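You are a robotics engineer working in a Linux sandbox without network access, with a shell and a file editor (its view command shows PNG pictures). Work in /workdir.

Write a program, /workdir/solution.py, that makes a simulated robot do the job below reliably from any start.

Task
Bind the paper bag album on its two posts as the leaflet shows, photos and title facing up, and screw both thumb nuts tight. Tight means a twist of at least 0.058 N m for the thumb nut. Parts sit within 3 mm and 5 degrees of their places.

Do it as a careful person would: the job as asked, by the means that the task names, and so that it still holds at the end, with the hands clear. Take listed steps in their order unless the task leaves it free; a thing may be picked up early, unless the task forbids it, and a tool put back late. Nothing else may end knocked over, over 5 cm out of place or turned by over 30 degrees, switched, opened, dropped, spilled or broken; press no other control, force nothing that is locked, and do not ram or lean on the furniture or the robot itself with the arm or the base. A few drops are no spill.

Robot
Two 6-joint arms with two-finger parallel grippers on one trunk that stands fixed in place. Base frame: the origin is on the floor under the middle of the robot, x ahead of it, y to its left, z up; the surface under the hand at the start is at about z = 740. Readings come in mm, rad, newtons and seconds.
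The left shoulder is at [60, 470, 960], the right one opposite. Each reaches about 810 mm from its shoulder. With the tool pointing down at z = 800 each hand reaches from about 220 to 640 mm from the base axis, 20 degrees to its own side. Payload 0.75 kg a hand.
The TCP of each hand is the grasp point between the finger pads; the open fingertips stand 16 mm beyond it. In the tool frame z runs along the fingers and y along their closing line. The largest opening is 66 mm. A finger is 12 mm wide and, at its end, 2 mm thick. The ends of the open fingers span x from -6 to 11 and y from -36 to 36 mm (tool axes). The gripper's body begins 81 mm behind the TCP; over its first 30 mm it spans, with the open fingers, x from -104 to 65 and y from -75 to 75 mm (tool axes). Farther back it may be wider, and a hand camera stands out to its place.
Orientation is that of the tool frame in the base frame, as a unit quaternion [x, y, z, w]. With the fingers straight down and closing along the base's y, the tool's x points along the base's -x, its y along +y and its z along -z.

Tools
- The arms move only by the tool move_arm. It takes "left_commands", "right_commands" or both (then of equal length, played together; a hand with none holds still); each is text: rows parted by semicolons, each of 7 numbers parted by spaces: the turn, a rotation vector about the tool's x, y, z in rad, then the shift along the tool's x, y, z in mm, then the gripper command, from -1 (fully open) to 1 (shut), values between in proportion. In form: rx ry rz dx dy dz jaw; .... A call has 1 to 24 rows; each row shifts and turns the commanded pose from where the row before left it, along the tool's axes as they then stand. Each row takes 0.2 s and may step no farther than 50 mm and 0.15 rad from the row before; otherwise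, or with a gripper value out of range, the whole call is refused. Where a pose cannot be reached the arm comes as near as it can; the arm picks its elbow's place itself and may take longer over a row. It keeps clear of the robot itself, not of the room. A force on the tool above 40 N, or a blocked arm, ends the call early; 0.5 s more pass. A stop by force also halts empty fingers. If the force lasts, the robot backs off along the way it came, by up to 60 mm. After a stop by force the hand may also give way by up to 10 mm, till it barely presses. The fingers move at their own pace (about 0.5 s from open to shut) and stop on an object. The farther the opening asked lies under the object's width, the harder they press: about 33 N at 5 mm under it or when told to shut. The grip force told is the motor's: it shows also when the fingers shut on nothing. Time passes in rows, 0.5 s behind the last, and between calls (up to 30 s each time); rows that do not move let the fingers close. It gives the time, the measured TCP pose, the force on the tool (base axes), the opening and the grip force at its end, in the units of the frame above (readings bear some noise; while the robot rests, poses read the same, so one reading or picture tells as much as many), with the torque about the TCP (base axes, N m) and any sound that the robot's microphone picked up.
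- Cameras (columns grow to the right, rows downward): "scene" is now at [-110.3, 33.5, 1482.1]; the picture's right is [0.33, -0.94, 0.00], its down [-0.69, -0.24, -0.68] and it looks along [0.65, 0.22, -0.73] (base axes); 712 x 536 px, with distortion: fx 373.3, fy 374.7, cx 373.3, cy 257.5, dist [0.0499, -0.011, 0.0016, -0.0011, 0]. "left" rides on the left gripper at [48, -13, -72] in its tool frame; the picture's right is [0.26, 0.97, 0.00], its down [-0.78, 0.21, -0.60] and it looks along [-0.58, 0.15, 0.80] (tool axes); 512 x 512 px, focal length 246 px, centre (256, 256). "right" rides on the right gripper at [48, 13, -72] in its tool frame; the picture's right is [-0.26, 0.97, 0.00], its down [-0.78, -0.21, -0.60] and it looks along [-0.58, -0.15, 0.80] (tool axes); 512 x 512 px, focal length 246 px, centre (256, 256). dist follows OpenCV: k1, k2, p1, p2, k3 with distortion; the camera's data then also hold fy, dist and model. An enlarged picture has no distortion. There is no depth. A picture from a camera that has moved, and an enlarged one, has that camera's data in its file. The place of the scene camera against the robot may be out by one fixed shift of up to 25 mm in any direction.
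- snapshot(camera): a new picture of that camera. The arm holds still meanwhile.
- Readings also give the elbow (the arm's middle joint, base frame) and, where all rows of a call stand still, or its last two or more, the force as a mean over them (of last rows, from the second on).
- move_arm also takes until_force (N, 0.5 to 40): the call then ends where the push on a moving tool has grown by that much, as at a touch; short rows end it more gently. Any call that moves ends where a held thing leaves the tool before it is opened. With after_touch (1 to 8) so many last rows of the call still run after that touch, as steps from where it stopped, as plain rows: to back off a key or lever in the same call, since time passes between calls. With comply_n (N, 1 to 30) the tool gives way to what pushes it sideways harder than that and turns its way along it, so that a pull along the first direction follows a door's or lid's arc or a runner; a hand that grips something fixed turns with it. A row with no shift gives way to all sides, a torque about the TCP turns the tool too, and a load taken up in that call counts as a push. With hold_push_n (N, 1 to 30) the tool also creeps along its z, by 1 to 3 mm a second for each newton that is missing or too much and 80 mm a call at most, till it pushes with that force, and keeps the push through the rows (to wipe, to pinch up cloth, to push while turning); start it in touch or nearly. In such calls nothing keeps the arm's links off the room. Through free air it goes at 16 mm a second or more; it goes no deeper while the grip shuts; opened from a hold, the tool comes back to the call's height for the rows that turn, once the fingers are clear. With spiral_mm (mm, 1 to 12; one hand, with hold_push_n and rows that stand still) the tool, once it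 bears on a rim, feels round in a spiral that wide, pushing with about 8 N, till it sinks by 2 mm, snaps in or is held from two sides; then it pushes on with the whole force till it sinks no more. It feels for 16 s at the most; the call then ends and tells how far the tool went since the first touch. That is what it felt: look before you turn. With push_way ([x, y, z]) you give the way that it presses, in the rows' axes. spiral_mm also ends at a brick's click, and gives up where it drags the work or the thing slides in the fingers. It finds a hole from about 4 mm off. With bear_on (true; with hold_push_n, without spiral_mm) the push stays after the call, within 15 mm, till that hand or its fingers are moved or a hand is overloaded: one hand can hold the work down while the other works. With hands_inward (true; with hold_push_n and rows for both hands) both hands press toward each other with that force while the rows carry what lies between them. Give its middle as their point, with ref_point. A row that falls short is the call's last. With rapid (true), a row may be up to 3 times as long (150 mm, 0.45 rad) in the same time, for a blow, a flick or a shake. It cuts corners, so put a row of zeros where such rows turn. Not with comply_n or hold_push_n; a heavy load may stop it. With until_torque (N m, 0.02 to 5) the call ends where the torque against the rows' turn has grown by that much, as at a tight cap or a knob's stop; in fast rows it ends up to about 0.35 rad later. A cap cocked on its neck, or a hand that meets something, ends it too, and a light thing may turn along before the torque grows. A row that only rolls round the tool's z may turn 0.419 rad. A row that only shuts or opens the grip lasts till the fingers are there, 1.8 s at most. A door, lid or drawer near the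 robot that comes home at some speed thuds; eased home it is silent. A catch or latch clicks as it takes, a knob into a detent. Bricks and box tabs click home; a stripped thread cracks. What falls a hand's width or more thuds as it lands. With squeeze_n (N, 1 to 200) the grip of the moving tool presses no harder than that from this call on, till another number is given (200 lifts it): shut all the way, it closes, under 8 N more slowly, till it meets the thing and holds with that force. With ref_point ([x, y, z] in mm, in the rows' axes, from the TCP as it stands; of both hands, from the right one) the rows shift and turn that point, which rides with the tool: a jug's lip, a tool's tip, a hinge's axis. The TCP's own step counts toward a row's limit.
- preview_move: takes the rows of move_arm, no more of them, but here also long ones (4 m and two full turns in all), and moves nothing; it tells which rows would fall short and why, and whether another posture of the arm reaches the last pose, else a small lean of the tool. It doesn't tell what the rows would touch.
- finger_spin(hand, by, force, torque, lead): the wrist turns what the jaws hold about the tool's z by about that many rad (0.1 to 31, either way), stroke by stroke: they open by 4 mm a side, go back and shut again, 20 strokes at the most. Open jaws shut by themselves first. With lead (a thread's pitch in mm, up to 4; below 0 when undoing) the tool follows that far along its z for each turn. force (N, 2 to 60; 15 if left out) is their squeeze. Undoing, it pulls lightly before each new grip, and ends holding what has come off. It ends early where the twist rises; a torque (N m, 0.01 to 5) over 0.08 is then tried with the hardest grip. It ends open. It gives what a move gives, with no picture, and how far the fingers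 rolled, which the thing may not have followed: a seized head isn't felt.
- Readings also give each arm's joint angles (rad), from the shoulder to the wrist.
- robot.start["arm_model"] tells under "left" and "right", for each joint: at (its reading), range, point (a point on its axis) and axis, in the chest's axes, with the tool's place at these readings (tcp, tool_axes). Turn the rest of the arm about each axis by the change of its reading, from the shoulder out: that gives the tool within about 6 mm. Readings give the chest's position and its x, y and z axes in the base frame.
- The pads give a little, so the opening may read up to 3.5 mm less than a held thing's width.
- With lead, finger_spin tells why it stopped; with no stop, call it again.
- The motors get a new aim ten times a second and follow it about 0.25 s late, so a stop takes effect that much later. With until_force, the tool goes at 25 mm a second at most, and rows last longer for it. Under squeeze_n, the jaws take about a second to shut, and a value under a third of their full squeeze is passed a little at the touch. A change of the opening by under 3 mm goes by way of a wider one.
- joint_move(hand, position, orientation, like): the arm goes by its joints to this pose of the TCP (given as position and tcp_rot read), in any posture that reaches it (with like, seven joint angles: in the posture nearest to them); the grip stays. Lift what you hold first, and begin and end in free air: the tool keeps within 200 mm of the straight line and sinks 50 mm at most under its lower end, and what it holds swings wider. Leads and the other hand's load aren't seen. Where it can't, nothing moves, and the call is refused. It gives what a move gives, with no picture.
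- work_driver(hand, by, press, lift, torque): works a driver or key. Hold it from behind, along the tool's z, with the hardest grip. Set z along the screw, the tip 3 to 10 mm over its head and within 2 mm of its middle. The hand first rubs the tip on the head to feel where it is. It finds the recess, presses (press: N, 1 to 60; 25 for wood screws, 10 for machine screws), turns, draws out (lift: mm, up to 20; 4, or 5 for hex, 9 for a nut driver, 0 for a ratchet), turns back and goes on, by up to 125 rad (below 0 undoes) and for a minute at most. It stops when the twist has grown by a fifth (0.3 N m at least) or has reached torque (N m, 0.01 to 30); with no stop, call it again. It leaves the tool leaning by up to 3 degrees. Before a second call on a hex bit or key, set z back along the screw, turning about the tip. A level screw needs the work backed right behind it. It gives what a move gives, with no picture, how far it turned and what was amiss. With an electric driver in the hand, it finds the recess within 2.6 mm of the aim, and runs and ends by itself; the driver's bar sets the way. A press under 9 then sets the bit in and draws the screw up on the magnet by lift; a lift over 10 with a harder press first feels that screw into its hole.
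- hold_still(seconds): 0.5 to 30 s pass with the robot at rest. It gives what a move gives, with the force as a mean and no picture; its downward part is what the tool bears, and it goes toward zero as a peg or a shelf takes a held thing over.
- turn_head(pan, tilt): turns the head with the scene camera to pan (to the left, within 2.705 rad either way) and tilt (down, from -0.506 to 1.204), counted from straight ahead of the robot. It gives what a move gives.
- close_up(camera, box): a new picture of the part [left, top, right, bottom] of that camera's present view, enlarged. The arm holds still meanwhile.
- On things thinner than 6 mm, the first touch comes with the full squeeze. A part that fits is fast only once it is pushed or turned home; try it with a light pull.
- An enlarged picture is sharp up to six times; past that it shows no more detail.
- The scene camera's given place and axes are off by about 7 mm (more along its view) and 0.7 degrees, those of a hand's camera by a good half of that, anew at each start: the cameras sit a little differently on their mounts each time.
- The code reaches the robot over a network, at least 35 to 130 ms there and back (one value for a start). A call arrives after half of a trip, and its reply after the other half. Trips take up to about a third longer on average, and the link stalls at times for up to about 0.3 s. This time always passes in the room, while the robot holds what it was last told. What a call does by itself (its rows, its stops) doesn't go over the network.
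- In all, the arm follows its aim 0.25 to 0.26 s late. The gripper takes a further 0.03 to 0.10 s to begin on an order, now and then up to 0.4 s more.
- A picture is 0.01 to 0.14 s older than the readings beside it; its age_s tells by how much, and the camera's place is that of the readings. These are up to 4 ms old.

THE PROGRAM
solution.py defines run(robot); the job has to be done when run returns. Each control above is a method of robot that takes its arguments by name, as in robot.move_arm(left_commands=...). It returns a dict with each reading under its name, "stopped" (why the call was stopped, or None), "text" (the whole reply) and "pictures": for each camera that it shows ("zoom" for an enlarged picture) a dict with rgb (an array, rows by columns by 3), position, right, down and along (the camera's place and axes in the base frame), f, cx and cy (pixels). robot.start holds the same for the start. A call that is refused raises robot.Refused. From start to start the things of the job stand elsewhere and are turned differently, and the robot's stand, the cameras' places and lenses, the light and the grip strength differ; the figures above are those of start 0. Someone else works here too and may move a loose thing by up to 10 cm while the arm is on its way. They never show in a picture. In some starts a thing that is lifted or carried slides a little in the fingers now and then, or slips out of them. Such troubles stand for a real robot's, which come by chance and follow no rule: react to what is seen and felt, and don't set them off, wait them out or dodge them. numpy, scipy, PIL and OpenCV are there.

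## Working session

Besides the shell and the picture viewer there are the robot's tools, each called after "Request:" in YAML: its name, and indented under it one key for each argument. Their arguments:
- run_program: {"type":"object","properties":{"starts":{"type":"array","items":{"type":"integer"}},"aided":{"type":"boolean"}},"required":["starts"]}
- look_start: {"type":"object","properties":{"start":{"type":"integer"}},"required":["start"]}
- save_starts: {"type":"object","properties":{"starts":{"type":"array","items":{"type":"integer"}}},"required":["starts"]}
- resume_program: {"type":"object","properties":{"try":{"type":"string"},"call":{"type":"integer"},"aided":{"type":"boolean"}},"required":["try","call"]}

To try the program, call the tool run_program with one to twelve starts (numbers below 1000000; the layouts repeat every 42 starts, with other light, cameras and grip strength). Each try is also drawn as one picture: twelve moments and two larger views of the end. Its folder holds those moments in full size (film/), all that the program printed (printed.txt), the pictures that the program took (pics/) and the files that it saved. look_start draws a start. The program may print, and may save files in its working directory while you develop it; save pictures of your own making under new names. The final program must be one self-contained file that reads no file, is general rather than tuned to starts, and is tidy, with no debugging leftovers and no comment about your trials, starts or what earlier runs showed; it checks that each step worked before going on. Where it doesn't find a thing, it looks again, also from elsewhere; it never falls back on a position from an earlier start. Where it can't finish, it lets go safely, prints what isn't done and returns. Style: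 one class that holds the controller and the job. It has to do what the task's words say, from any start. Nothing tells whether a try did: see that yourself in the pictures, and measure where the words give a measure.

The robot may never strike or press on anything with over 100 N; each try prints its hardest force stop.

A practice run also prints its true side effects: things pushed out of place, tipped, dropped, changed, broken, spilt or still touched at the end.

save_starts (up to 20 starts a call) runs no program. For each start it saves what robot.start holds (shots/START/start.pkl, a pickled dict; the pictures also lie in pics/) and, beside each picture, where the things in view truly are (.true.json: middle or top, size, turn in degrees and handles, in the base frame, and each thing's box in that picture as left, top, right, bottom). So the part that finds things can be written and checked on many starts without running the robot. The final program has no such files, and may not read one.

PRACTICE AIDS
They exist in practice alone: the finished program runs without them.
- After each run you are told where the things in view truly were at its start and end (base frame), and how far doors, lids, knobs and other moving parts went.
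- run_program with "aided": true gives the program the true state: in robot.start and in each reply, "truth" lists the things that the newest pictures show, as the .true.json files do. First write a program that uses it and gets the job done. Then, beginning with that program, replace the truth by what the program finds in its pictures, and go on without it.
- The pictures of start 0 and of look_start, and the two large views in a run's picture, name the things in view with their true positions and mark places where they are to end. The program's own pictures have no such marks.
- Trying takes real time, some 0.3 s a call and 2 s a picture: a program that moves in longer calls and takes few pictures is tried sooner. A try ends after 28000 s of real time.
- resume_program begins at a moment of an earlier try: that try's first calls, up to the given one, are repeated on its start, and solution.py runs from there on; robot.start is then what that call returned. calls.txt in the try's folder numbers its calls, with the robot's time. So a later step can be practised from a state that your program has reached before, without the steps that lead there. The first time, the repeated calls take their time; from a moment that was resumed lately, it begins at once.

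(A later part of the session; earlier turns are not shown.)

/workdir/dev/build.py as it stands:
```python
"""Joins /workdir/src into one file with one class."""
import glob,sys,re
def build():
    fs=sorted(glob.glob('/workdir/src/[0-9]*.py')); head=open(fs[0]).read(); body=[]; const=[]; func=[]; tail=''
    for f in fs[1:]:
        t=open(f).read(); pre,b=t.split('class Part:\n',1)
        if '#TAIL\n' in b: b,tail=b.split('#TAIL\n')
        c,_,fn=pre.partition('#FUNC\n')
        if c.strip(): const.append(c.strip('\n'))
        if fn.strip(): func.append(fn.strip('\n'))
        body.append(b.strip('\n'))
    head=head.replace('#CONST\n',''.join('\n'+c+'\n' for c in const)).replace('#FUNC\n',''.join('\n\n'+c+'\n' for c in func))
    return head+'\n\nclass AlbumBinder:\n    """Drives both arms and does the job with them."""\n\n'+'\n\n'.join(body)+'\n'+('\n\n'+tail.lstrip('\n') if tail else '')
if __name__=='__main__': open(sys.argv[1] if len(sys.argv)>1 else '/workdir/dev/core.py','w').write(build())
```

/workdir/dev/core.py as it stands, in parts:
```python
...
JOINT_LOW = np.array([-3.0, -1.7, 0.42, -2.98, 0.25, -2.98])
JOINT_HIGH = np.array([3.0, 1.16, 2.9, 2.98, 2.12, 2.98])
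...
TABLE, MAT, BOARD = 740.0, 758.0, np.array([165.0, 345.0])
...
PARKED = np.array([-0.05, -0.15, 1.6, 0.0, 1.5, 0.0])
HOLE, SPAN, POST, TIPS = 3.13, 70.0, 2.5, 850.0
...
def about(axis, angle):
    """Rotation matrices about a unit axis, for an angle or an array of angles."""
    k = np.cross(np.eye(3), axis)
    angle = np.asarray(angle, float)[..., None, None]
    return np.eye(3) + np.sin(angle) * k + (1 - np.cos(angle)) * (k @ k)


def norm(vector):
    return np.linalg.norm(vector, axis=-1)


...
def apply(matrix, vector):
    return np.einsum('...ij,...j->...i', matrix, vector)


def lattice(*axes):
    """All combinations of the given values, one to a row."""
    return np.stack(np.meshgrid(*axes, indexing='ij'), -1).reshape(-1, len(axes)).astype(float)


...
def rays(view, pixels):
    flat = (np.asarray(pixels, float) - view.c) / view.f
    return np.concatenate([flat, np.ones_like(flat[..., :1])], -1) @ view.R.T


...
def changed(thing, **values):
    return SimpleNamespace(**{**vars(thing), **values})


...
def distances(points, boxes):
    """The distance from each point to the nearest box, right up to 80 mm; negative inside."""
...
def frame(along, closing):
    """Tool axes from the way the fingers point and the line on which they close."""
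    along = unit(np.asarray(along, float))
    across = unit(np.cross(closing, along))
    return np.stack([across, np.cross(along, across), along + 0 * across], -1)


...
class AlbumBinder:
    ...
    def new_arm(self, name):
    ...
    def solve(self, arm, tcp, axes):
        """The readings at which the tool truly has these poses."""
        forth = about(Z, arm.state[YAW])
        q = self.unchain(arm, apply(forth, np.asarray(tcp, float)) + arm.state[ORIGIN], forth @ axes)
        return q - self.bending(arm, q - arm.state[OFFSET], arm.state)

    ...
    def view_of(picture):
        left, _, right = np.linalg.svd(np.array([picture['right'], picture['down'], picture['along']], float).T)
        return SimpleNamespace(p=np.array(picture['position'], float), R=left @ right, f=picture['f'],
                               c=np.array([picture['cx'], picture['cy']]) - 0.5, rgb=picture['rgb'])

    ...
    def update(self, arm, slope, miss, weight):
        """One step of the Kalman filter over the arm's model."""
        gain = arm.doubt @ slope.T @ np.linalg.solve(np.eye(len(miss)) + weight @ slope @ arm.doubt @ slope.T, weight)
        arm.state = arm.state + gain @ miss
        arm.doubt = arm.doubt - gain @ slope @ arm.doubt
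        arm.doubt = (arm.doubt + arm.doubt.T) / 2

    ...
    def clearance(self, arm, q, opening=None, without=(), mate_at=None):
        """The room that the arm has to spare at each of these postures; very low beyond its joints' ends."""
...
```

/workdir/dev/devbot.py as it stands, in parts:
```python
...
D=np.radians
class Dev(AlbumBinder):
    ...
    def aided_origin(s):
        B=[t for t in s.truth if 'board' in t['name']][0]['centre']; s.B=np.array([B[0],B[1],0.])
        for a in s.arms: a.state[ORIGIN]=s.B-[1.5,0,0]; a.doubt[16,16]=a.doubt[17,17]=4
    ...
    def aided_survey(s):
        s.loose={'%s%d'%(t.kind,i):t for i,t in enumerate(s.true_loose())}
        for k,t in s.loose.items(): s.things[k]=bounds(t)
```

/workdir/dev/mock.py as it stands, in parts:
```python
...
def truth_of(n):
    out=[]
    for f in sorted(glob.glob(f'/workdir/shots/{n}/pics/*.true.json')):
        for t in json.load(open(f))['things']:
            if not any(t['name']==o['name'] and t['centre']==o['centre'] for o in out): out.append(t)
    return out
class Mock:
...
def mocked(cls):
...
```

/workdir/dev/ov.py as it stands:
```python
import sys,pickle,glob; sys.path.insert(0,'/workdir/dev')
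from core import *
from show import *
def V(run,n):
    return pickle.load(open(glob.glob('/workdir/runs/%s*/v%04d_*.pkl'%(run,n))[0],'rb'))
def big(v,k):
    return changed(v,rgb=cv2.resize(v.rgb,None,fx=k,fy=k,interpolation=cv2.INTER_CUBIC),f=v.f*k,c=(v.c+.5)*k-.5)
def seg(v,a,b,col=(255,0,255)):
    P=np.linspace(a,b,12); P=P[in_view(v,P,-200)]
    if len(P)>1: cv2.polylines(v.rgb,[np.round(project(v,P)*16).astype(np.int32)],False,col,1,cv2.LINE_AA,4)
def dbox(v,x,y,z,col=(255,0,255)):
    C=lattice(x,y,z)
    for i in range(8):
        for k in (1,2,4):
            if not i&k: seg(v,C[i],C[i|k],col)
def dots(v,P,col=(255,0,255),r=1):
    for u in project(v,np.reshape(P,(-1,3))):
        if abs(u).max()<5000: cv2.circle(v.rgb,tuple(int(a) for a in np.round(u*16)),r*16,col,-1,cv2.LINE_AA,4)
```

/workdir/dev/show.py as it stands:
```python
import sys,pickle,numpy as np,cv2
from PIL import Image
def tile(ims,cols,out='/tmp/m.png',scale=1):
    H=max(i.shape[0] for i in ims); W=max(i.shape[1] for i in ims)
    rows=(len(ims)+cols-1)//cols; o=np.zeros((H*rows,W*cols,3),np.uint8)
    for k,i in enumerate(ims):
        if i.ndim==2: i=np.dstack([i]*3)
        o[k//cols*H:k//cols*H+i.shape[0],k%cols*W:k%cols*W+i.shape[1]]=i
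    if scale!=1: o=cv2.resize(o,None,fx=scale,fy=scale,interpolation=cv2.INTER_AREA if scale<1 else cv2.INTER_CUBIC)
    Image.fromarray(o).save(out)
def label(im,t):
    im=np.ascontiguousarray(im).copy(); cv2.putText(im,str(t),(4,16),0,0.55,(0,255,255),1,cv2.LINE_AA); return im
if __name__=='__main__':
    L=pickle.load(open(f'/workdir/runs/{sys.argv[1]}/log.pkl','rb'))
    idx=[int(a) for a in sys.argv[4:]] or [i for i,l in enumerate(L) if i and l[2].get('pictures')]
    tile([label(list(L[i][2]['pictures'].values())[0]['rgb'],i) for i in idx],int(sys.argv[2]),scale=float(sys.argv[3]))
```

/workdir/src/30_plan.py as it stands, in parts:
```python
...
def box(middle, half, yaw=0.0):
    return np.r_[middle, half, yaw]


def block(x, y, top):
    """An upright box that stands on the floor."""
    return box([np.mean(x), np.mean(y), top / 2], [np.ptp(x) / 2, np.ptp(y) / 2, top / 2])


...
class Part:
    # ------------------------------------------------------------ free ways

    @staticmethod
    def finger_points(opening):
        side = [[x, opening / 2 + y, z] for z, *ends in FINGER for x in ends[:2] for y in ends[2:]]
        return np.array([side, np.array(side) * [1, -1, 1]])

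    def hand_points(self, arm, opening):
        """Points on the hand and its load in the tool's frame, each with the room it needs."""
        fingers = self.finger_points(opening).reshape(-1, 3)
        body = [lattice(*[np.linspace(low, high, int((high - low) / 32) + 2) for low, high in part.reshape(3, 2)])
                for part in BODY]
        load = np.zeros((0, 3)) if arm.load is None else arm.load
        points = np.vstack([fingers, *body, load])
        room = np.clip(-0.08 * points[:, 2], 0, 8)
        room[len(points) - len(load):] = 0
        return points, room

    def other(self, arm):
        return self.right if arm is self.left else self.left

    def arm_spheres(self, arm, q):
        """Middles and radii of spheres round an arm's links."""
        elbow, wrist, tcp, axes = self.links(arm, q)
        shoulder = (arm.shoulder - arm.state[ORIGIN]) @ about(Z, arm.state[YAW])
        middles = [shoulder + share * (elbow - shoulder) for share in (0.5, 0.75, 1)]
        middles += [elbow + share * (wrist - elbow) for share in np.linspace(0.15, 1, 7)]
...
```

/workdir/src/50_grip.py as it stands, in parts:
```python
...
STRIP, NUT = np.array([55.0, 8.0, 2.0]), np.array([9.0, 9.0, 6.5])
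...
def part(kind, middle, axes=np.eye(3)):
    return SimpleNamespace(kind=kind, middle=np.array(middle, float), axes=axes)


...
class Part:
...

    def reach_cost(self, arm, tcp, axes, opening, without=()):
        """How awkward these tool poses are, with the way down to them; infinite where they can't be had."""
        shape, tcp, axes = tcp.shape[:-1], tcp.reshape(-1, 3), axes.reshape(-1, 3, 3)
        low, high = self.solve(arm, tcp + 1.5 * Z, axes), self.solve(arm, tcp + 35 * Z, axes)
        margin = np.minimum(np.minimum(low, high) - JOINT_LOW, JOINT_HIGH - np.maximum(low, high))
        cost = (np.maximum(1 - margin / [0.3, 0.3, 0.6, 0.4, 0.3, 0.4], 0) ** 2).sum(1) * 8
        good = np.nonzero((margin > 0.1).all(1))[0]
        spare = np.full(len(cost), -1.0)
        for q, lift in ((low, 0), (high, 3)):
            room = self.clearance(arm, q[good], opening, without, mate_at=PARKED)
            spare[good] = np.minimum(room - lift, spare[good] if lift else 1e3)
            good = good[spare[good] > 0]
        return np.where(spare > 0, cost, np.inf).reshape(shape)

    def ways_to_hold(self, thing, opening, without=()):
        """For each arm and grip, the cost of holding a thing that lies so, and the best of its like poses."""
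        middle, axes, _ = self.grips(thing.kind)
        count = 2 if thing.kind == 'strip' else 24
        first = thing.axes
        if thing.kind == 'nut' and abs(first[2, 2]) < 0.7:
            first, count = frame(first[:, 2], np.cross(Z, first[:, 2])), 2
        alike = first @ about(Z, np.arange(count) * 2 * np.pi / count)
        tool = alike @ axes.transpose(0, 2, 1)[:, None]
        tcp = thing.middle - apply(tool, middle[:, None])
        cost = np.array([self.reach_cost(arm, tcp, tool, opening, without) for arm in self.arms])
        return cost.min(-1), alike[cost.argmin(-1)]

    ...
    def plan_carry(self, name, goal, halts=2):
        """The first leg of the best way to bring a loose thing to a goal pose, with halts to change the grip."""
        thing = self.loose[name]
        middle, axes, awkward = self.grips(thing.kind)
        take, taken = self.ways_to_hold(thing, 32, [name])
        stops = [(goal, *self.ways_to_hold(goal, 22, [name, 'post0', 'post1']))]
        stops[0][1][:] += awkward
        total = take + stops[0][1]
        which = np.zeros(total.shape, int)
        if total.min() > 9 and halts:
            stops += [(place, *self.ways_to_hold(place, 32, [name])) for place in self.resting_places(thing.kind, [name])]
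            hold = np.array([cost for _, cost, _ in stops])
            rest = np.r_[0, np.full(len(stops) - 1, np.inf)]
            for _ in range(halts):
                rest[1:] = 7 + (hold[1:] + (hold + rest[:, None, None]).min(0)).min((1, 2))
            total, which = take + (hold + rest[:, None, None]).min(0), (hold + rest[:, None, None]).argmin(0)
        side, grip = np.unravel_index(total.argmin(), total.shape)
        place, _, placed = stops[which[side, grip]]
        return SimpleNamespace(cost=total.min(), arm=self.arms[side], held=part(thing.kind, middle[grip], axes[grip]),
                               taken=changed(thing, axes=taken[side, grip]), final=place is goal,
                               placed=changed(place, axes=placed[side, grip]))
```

View /tmp/m.png

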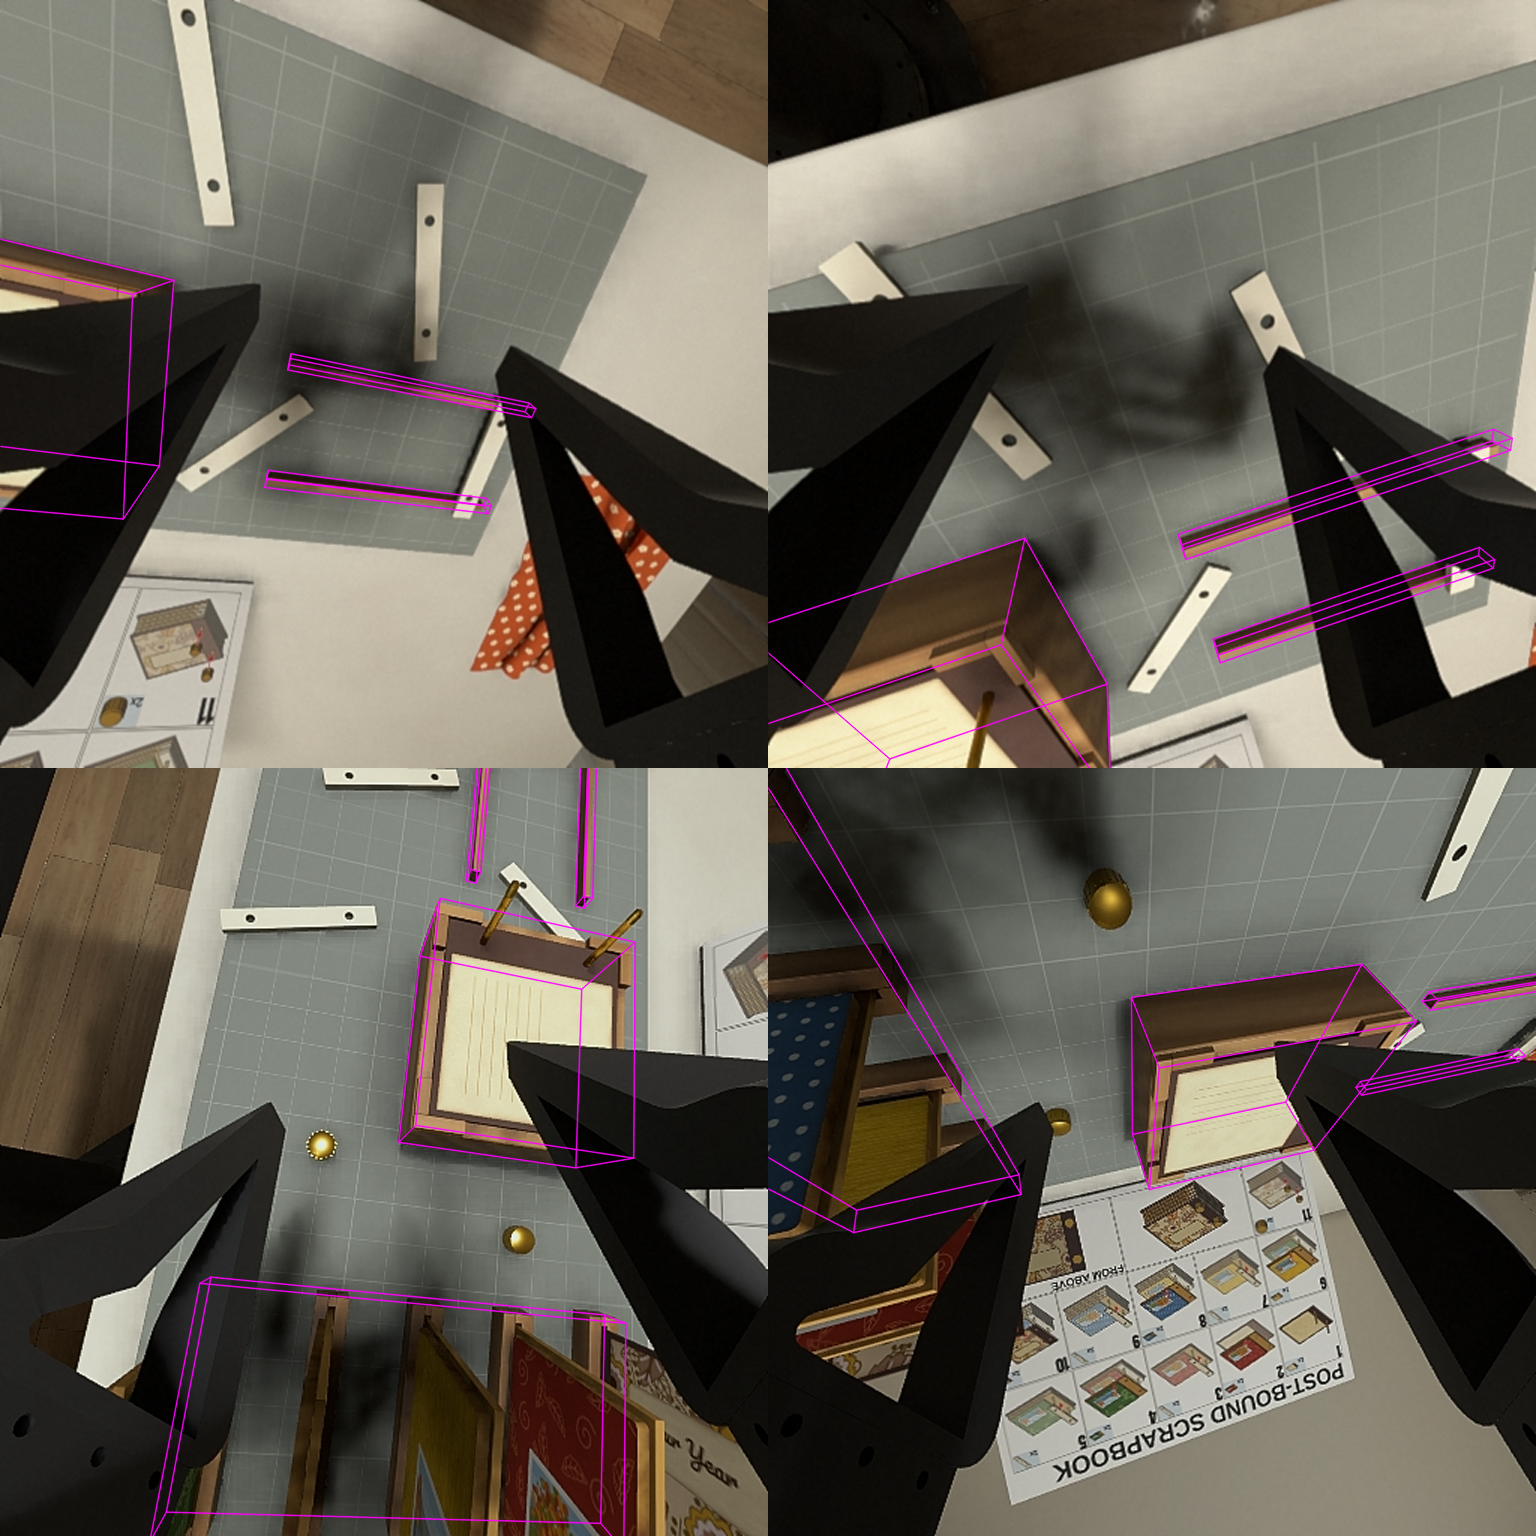

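```bash
cd /workdir; python3 - <<'EOF'
import sys; sys.path.insert(0,'/workdir/dev')
from ov import *
np.set_printoptions(precision=1,suppress=True)
v=V('012',14)
w=rays(v,[[162.7,490],[390.7,406.7]]); print(w, v.p+w*((1005-v.p[2])/w[:,2:]))
from mock import *
from devbot import *
ims=[]
for n in (37,38):
    b=mocked(Dev)(Mock(n)); b.aided_origin(); c=b.robot.start['pictures']['scene']; v=b.view_of(c)
    K=np.array([[c['f'],0,v.c[0]],[0,c['fy'],v.c[1]],[0,0,1]]); K2=K.copy(); K2[1,1]=c['f']
    v.rgb=cv2.undistort(v.rgb,K,np.array(c['dist']),None,K2); v=big(v,2)
    t=[t for t in truth_of(n) if 'leaflet' in t['name']][0]; A=about(Z,D(t['yaw']+90)); c0=np.array(t['centre'])
    for sy in (-1,1):
        for dx in (96,40): seg(v,c0+A@[-96,sy*210,-132],c0+A@[dx,sy*210,132],(255,0,255) if dx==96 else (0,255,0))
    ims.append(v.rgb[100:700,400:1200])
tile(ims,2)
EOF
```

```text
[[ 1.4 -0.4  0.2]
 [ 1.2  0.6  0.2]] [[ 386.1 -268.2 1005. ]
 [ 376.4  149.6 1005. ]]
```

View /tmp/m.png

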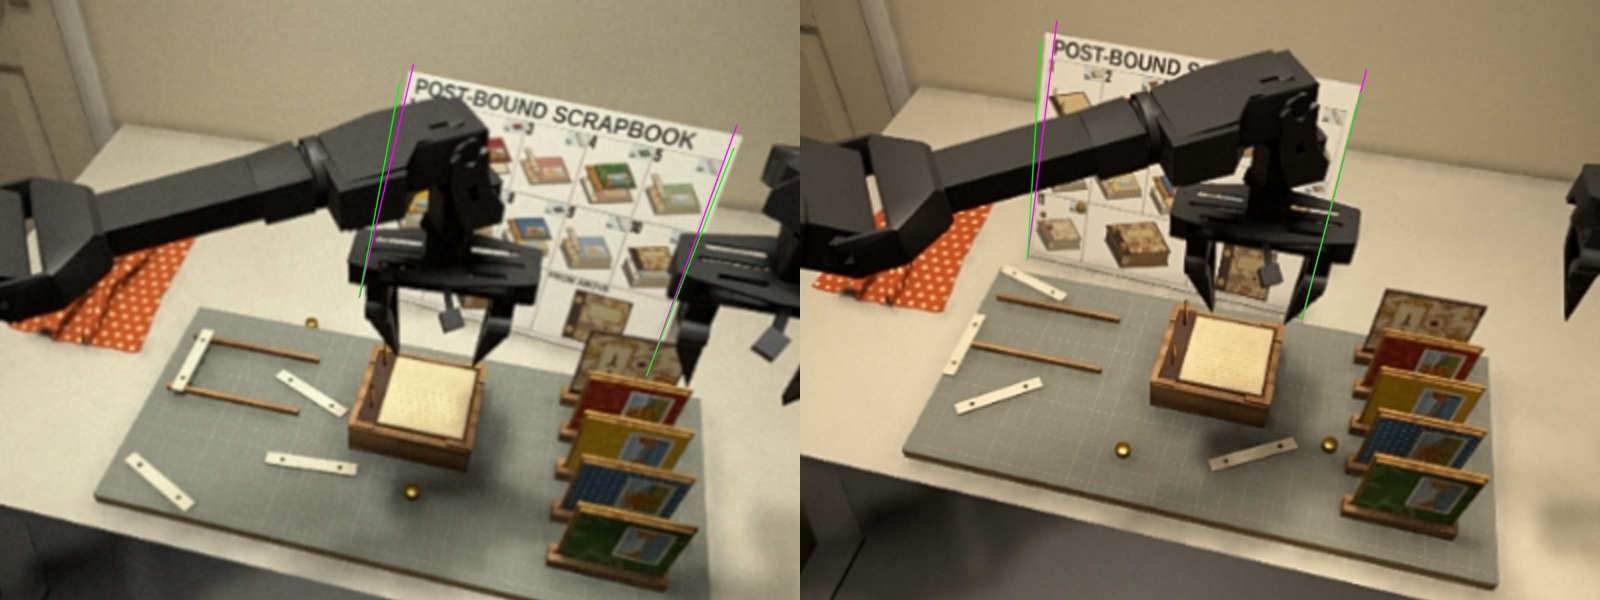

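```bash
cd /workdir; cat > src/05_init.py <<'EOF'
# What is fixed on the board: the rack's slots, the nest's outline and the two rails.
SLOTS, RACK, NEST, RAILS = (-118.0, -60.0, -2.0, 56.0, 117.0), -235.0, ((-26, 106), (-72, 72)), (8.0, 102.0)
#FUNC
class Part:
    def __init__(self, robot):
        self.robot, self.now = robot, robot.start
        self.left, self.right = self.arms = self.new_arm('left'), self.new_arm('right')
        self.things, self.loose, self.top = {}, {}, 807.0
        self.posts = np.array([[5.0, 52.0, TIPS], [75.0, 52.0, TIPS]])

    def furnish(self, origin):
        """Enters what stands at a fixed place on and round the board."""
        self.things.update(table=block((-900, 900), (-1200, 1200), TABLE), board=box([0, 0, MAT - 20], [*BOARD, 20]),
                           stand=block((-900, 178 - origin[0]), (-1200, 1200), 835), nest=block(*NEST, 811))
        for i, (x, top) in enumerate(((209, 770), (215, 810), (237, 860), (267, 930), (309, 1010))):
            self.things['leaflet%d' % i] = block((x, 600), (-420, 420), top)
        for i, (post, x) in enumerate(zip(self.posts, RAILS)):
            self.things['post%d' % i] = box(post - 25 * Z, [3, 3, 25])
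            self.things['rail%d' % i] = block((x - 4, x + 4), (146, 332), 768)
        for i, x in enumerate(SLOTS):
            self.things['slot%d' % i] = block((x - 11, x + 11), (RACK - 63, RACK + 63), 777)
            self.things['sheet%d' % i] = block((x - 5, x + 5), (RACK - 57, RACK + 57), 886 if i == 4 else 880)
EOF
python3 - <<'EOF'
p='/workdir/src/50_grip.py'; t=open(p).read()
a=t.index("    @staticmethod\n    def grips"); b=t.index("    def reach_cost")
t=t[:a]+'''    @staticmethod
    def grips(kind):
        """Ways to hold a strip or a nut: its middle and axes in the tool's frame, how awkward each is,
        and how much more so for setting it on the posts, when the camera has to see it well."""
        pad = np.array([3.5, 0, 16])
        if kind == 'strip':
            tilt, lean, along = lattice(np.radians(np.arange(-40, 41, 8)), [-0.09, 0, 0.09], np.arange(-48, 49, 12)).T
            axes = about(Y, tilt) @ about(X, np.pi + lean)
            up = axes[..., 2]
            middle = pad - (3.5 * abs(up[:, :1]) - 2) * up - along[:, None] * axes[..., 0]
            cost = abs(tilt) * 2 + abs(lean) * 40 + (along / 30) ** 2
            return middle, axes, cost, np.where((tilt > -0.2) & (along > -25), abs(tilt - 0.3) * 4, np.inf)
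        tilt = np.radians([-135, -45, -30, -15, 0, 10, 20, 30, 38, 45, 135])
        return (np.tile(pad - 4 * Z, (len(tilt), 1)), about(Y, tilt) @ about(X, np.pi), abs(tilt),
                np.where(abs(tilt) < 1, abs(tilt - 0.6) * 3, np.inf))

'''+t[b:]
t=t.replace("middle, axes, _ = self.grips(thing.kind)","middle, axes, _, _ = self.grips(thing.kind)")
t=t.replace('''        middle, axes, awkward = self.grips(thing.kind)
        take, taken = self.ways_to_hold(thing, 32, [name])
        stops = [(goal, *self.ways_to_hold(goal, 22, [name, 'post0', 'post1']))]
        stops[0][1][:] += awkward
        total = take + stops[0][1]
''','''        middle, axes, awkward, blind = self.grips(thing.kind)
        take, taken = self.ways_to_hold(thing, 23, [name])
        stops = [(goal, *self.ways_to_hold(goal, 22, [name, 'post0', 'post1']))]
        stops[0][1][:] += blind
        take += awkward
        total = take + stops[0][1]
''').replace("self.ways_to_hold(place, 32, [name])","self.ways_to_hold(place, 26, [name])").replace("(hold[1:] + (hold","(hold[1:] + awkward + (hold")
open(p,'w').write(t)
p='/workdir/src/30_plan.py'; t=open(p).read()
t=t.replace("room = np.clip(-0.08 * points[:, 2], 0, 8)","room = np.clip(-0.05 * points[:, 2], 0, 6)")
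open(p,'w').write(t)
EOF
python3 dev/build.py
cat > /tmp/t1.py <<'EOF'
import sys,os,time; sys.path.insert(0,'/workdir/dev'); os.chdir('/tmp')
from mock import *
from devbot import *
for n in (map(int,sys.argv[1:]) if sys.argv[1:] else range(42)):
    t0=time.time(); b=mocked(Dev)(Mock(n)); b.aided_origin(); b.furnish(b.B); b.aided_survey(); out=[]
    for step,slot in enumerate((3,0,2,1,4,None)):
        if slot is not None: del b.things['sheet%d'%slot]; b.top=min(811+8*step,843); b.things['stack']=block((-18,98),(-64,64),b.top)
        kind='strip' if step<4 else 'nut'
        goal=part('strip',[40,52,846]) if step<4 else part('nut',[75 if step==4 else 5,52,853])
        names=[k for k,t in b.loose.items() if t.kind==kind]
        if not names: continue
        P={k:b.plan_carry(k,goal,0) for k in names}
        if min(p.cost for p in P.values())>9: P={k:b.plan_carry(k,goal) for k in names}
        k=min(P,key=lambda k:P[k].cost); p=P[k]; t=b.loose.pop(k); del b.things[k]
        out.append('%s%s%.0f/%d%s'%(t.kind[0],p.arm.name[0].upper(),min(p.cost,99),round(np.degrees(np.arctan2(-p.held.axes[0,2],-p.held.axes[2,2]))),'' if p.final else '*')+(str(t.middle.astype(int))+str(round(np.degrees(np.arctan2(t.axes[1,0],t.axes[0,0])))) if p.cost>15 else ''))
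    print(n,b.B[:2].astype(int),*out,'%.0fs'%(time.time()-t0))
EOF
python3 /tmp/t1.py
```

```text
0 [465 180] sL1/16 sL1/16 sL1/8 sL1/0 nL1/30 nL5/45 2s
1 [465 180] sL1/16 sL1/16 sL1/8 sL1/0 nL1/30 nL1/30 1s
2 [415 130] sL1/8 sL1/0 sL2/0 sL5/0 nL1/30 nL1/30 1s
3 [465 180] sL1/16 sL1/16 sL1/0 sL1/0 nL1/30 nL99/-135*[199 -42 746]-160 2s
4 [465 -20] sL2/24 sL2/24 sL3/40 sL6/16 nL1/30 nR1/30 1s
5 [515 -20] sL3/40 sL5/32 sL7/24 sL10/0* nL2/38 nL99/-135*[121 356 750]10 3s
6 [515  30] sL2/24 sL3/16 sL3/24 sR17/32*[ 119 -116  760]-139 nL1/38 nL1/30 2s
7 [465 130] sL1/16 sL1/16 sL1/16 sL1/8 nL1/30 nL1/30 1s
8 [465  80] sL1/16 sL1/16 sL1/16 sL4/16 nL1/30 nR6/45 1s
9 [515  30] sL2/24 sL2/24 sL2/24 sL3/24 nL2/30 nR3/45 1s
10 [415 130] sL1/16 sL1/16 sL2/0 sL2/16 nL1/30 1s
11 [465 180] sL1/16 sL1/16 sL1/16 sL1/0 nL1/30 nL1/30 1s
12 [465 180] sL1/16 sL1/8 sL1/8 sL1/0 nL1/30 nL99/-135*[176  89 746]-55 1s
13 [465  30] sL1/16 sL1/16 sL2/16 sL3/-8 nL1/30 nL1/30 1s
14 [465 -70] sR2/32 sL4/40 sL4/40 sR13/24* nR1/38 nL2/38 2s
15 [465  80] sL1/16 sL1/16 sL1/16 sL1/16 nL1/30 nR6/45 1s
16 [465  80] sL1/16 sL1/16 sL1/16 sL1/0 nL1/30 1s
17 [415 -70] sR2/24 sL3/32 sL4/40 sR4/32 nL1/30 nL99/-135*[145  16 764]36 2s
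18 [465 -20] sL2/24 sL3/24 sL3/24 sR9/0* nL1/30 nL1/30 2s
19 [465 -20] sL2/24 sL2/24 sL2/24 sL99/-40*[153 103 760]-98 nL1/30 nL1/30 2s
20 [465 -20] sR6/40 sL7/40 sL8/-8 sL99/-40*[155 -41 760]93 nL1/30 nL1/30 2s
21 [515  80] sL1/16 sL1/16 sL1/16 sL2/16 nL1/30 nL1/30 1s
22 [515  30] sL3/16 sL4/40 sR9/8* sR16/32*[  88 -126  760]-11 nL1/38 nL99/-135*[ 59 394 748]-175 4s
23 [465  30] sL1/16 sL1/16 sL2/8 sL2/8 nL1/30 nL1/30 1s
24 [465  80] sL1/16 sL1/16 sL1/16 sL1/16 nL1/30 1s
25 [465  30] sL1/16 sL1/16 sL1/16 sL1/16 nR7/45 nL99/-135*[ 36 352 748]0 2s
26 [465  80] sL1/16 sL1/16 sL1/16 sL1/16 nL1/30 nL1/30 1s
27 [465  80] sL1/16 sL1/16 sL1/16 sL99/-40*[ 145 -100  760]81 nL1/30 nL1/30 2s
28 [465  80] sL1/16 sL1/8 sL4/8 sL8/24 nL1/30 nL1/30 1s
29 [465  80] sL1/16 sL1/16 sL1/8 sL5/8 nL1/30 nL1/30 1s
30 [465 -20] sL2/24 sL2/24 sL3/16 sL8/-8 nL1/30 nR1/30 1s
31 [465 130] sL1/16 sL1/16 sL1/16 sL1/8 nL1/30 nL1/30 1s
32 [515 -20] sL3/40 sL3/40 sL3/40 sL99/-40*[156 275 760]-95 nL1/38 nL1/30 2s
33 [515 -20] sL3/40 sL5/40 sL6/24 sL99/-40*[150 252 760]87 nL1/38 nR1/38 1s
34 [465 -20] sL2/24 sL2/24 sL2/24 sL2/24 nL1/30 nL99/-135*[ 11 354 748]172 2s
35 [465  30] sL1/16 sL1/16 sL2/8 sL3/-8 nL1/30 nL1/38 1s
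36 [465  80] sL1/16 sL1/16 sL1/0 sR11/24* nL1/38 nL1/30 2s
37 [415  80] sL1/16 sL1/16 sL1/8 sL1/16 nL1/30 nL1/20 1s
38 [415  80] sL1/16 sL1/16 sL1/0 sL1/8 nL1/30 nL1/30 1s
39 [465  80] sL1/16 sL1/16 sL1/16 sL1/16 nL1/30 nL1/30 1s
40 [515 -70] sL10/40 sR11/24 sL11/40 sL99/-40*[142 165 760]111 nL7/45 nR15/-135* 13s
41 [465 -20] sL2/24 sL2/24 sL3/24 sL6/16 nL1/30 nL1/30 1s
```

```bash
cd /workdir; python3 - <<'EOF'
p='/workdir/src/50_grip.py'; t=open(p).read()
a=t.index("    @staticmethod\n    def grips")
t=t[:a]+'''    @staticmethod
    def grips(kind):
        """Ways to hold a strip or a nut: its middle and axes in the tool's frame, how awkward each is,
        and how much more so for setting it on the posts, when the camera has to see it well."""
        pad = np.array([3.5, 0, 16])
        if kind == 'strip':
            tilt, skew, along = lattice(np.radians([-48, -40, -32, -24, -16, -8, 0, 8, 16, 24, 30, 35, 39]),
                                        [-0.6, -0.3, 0, 0.3, 0.6], np.arange(-48, 49, 12)).T
            axes = about(Y, -tilt) @ about(X, np.pi) @ about(Z, skew)
            up = axes[..., 2]
            middle = pad - (3.5 * abs(up[:, :1]) - 2) * up - along[:, None] * axes[..., 0]
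            awkward = abs(tilt) * 2 + abs(skew) * 25 + (along / 30) ** 2
            blind = np.where((tilt > -0.45) & (abs(along) < 40) & (skew == 0), abs(tilt - 0.35) * 5, np.inf)
            return SimpleNamespace(middle=middle, axes=axes, awkward=awkward, blind=blind, opening=23 + 12 * abs(skew))
        tilts = [-135, -130, -55, -45, -37, -30, -20, -10, 0, 10, 20, 25, 30, 35, 39, 130, 140, 150, 165, 180, -165, -150]
        tilt, aside = lattice(np.radians(tilts), [-2.5, 0, 2.5]).T
        return SimpleNamespace(middle=pad - 3.5 * Z + aside[:, None] * X, axes=about(Y, -tilt) @ about(X, np.pi),
                               awkward=abs(tilt) + abs(aside), opening=np.full(len(tilt), 25.0),
                               blind=np.where(abs(tilt) < 0.85, abs(tilt - 0.6) * 3, np.inf))

    def reach_cost(self, arm, tcp, axes, opening, without=()):
        """How awkward these tool poses are, with the way down to them; infinite where they can't be had."""
        shape, tcp, axes = tcp.shape[:-1], tcp.reshape(-1, 3), axes.reshape(-1, 3, 3)
        low, high = self.solve(arm, tcp + 1.5 * Z, axes), self.solve(arm, tcp + 35 * Z, axes)
        margin = np.minimum(np.minimum(low, high) - JOINT_LOW, JOINT_HIGH - np.maximum(low, high))
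        cost = (np.maximum(1 - margin / [0.3, 0.3, 0.6, 0.4, 0.3, 0.4], 0) ** 2).sum(1) * 8
        good = np.nonzero((margin > 0.1).all(1))[0]
        for q, room in ((low, 0), (high, 3)):
            good = good[self.clearance(arm, q[good], opening, without, mate_at=PARKED) > room]
        return np.where(np.isin(np.arange(len(cost)), good), cost, np.inf).reshape(shape)

    def ways_to_hold(self, thing, grips, without):
        """For each arm and grip, the cost of holding a thing that lies so, and the best of its like poses."""
        first, count = thing.axes, 2 if thing.kind == 'strip' else 36
        if thing.kind == 'nut' and abs(first[2, 2]) < 0.97:
            first, count = frame(first[:, 2], np.cross(Z, first[:, 2])), 2
        alike = first @ about(Z, np.arange(count) * 2 * np.pi / count)
        tool = alike @ grips.axes.transpose(0, 2, 1)[:, None]
        tcp = thing.middle - apply(tool, grips.middle[:, None])
        cost = np.full((2, *tcp.shape[:2]), np.inf)
        for opening in np.unique(grips.opening):
            some = grips.opening == opening
            cost[:, some] = [self.reach_cost(arm, tcp[some], tool[some], opening, without) for arm in self.arms]
        return cost.min(-1), alike[cost.argmin(-1)]

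    def resting_places(self, kind, without):
        """Poses on the free mat in which a thing may be put down to be gripped anew."""
        spots = lattice(np.arange(-130, 131, 20), np.arange(-130, 311, 20), [MAT + 2])
        others = [thing for name, thing in self.things.items() if name not in ('board', 'table', *without)]
        room = distances(spots, others)
        chosen = []
        for spot in spots[np.argsort(-room)][:(room > 30).sum()]:
            if all(norm(spot - other) > 75 for other in chosen):
                chosen.append(spot)
        for x, y, _ in chosen:
            for yaw in np.arange(8) * np.pi / 8:
                if kind == 'strip':
                    thing = part(kind, [x, y, MAT + STRIP[2]], about(Z, yaw))
                    line = thing.middle + np.linspace(-55, 55, 12)[:, None] * thing.axes[:, 0]
                    if distances(line, others).min() > 20 and (abs(line[:, :2]) < BOARD).all():
                        yield thing
                else:
                    yield part(kind, [x, y, MAT + NUT[0]], about(Z, 2 * yaw) @ about(Y, np.pi / 2))
            if kind == 'nut':
                yield part(kind, [x, y, MAT + NUT[2]])

    def plan_carry(self, name, goal, halts=2):
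        """The first leg of the best way to bring a loose thing to a goal pose, with halts to change the grip."""
        thing = self.loose[name]
        grips = self.grips(thing.kind)
        take, taken = self.ways_to_hold(thing, grips, [name])
        give, given = self.ways_to_hold(goal, grips, [name, 'post0', 'post1'])
        take, give = take + grips.awkward, give + grips.blind
        stops, total, which = [(goal, give, given)], take + give, np.zeros(take.shape, int)
        if total.min() > 10 and halts:
            some = np.unique([np.argsort(cost, axis=1)[:, :10] for cost in (take, give + grips.awkward)])
            some = np.arange(take.shape[1]) if halts > 1 and thing.kind == 'nut' and thing.axes[2, 2] < 0.9 else some
            grips = SimpleNamespace(**{key: values[some] for key, values in vars(grips).items()})
            take, taken, stops = take[:, some], taken[:, some], [(goal, give[:, some], given[:, some])]
            stops += [(place, *self.ways_to_hold(place, grips, [name])) for place in self.resting_places(thing.kind, [name])]
            hold = np.array([cost for _, cost, _ in stops])
            rest = np.r_[0, np.full(len(stops) - 1, np.inf)]
            for _ in range(halts):
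                rest[1:] = 7 + (hold[1:] + grips.awkward + (hold + rest[:, None, None]).min(0)).min((1, 2))
            total, which = take + (hold + rest[:, None, None]).min(0), (hold + rest[:, None, None]).argmin(0)
        side, grip = np.unravel_index(total.argmin(), total.shape)
        place, _, placed = stops[which[side, grip]]
        return SimpleNamespace(cost=total.min(), name=name, arm=self.arms[side], opening=grips.opening[grip],
                               held=part(thing.kind, grips.middle[grip], grips.axes[grip]), final=place is goal,
                               taken=changed(thing, axes=taken[side, grip]), placed=changed(place, axes=placed[side, grip]))
'''
open(p,'w').write(t)
EOF
python3 dev/build.py; sed -i 's/np.arctan2(-p.held.axes\[0,2\]/np.arctan2(p.held.axes[0,2]/; s/>9: P/>10: P/' /tmp/t1.py; (python3 /tmp/t1.py $(seq 0 2 41) > /tmp/o1 & python3 /tmp/t1.py $(seq 1 2 41) > /tmp/o2; wait); cat /tmp/o1 /tmp/o2 | sort -n | grep -E '\*|[LR][0-9][0-9]|/-'
```

```text
3 [465 180] sL1/16 sL1/16 sL1/16 sL1/16 nL1/35 nL99/-135*[199 -42 746]-160 5s
5 [515 -20] sL3/35 sL4/30 sL6/24 sR13/-24* nL2/39 nL99/-135*[121 356 750]10 4s
6 [515  30] sL1/24 sL2/24 sL3/24 sR17/35*[ 119 -116  760]-139 nL1/35 nL1/35 2s
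8 [465  80] sL1/16 sL1/16 sL2/8 sL4/16 nL1/35 nR9/-45 2s
9 [515  30] sL1/24 sL1/24 sL1/24 sL2/24 nL3/30 nR7/-45 2s
12 [465 180] sL1/16 sL1/16 sL1/16 sL2/0 nL1/35 nL6/-20 3s
14 [465 -70] sR2/30 sL4/39 sL6/39 sR13/-24* nR1/35 nL3/35 3s
15 [465  80] sL1/16 sL1/16 sL1/16 sL1/16 nL1/35 nL8/-45 2s
17 [415 -70] sR2/24 sL2/30 sL2/30 sL4/24 nL1/35 nL99/-135*[145  16 764]36 4s
18 [465 -20] sL2/24 sL2/24 sL3/24 sR9/0* nL1/35 nL1/35 3s
19 [465 -20] sL2/24 sL2/24 sL2/24 sL27/-48*[153 103 760]-98 nL1/35 nL1/35 3s
20 [465 -20] sL2/24 sL2/24 sR8/39 sL99/-48*[155 -41 760]93 nL1/35 nL1/35 3s
22 [515  30] sL1/24 sL6/-16 sR9/-8* sR19/30*[  88 -126  760]-11 nL1/35 nL99/-135*[ 59 394 748]-175 7s
25 [465  30] sL1/16 sL1/16 sL1/16 sL1/16 nR8/-10* nL99/-135*[ 36 352 748]0 9s
27 [465  80] sL1/16 sL1/16 sL1/16 sL99/-48*[ 145 -100  760]81 nL1/35 nL1/35 3s
28 [465  80] sL1/16 sL1/16 sL6/-8 sL15/30*[132  58 760]-93 nL1/35 nL1/35 3s
29 [465  80] sL1/16 sL1/16 sL1/16 sL7/-8 nL1/35 nL1/35 2s
32 [515 -20] sL3/35 sL3/35 sL3/35 sL29/39*[156 275 760]-95 nL1/39 nL1/35 2s
33 [515 -20] sL3/35 sL5/24 sL6/39 sL28/39*[150 252 760]87 nL1/39 nR1/39 2s
34 [465 -20] sL2/24 sL2/24 sL2/24 sL2/24 nL1/35 nL99/-135*[ 11 354 748]172 4s
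35 [465  30] sL1/16 sL1/16 sL1/16 sL4/-8 nL1/35 nL1/35 2s
36 [465  80] sL1/16 sL1/16 sL1/16 sR11/30* nL1/35 nL1/30 3s
40 [515 -70] sL10/39 sR11/-8* sL11/0* sL26/-48*[142 165 760]111 nL10/-45 nR10/130* 12s
```

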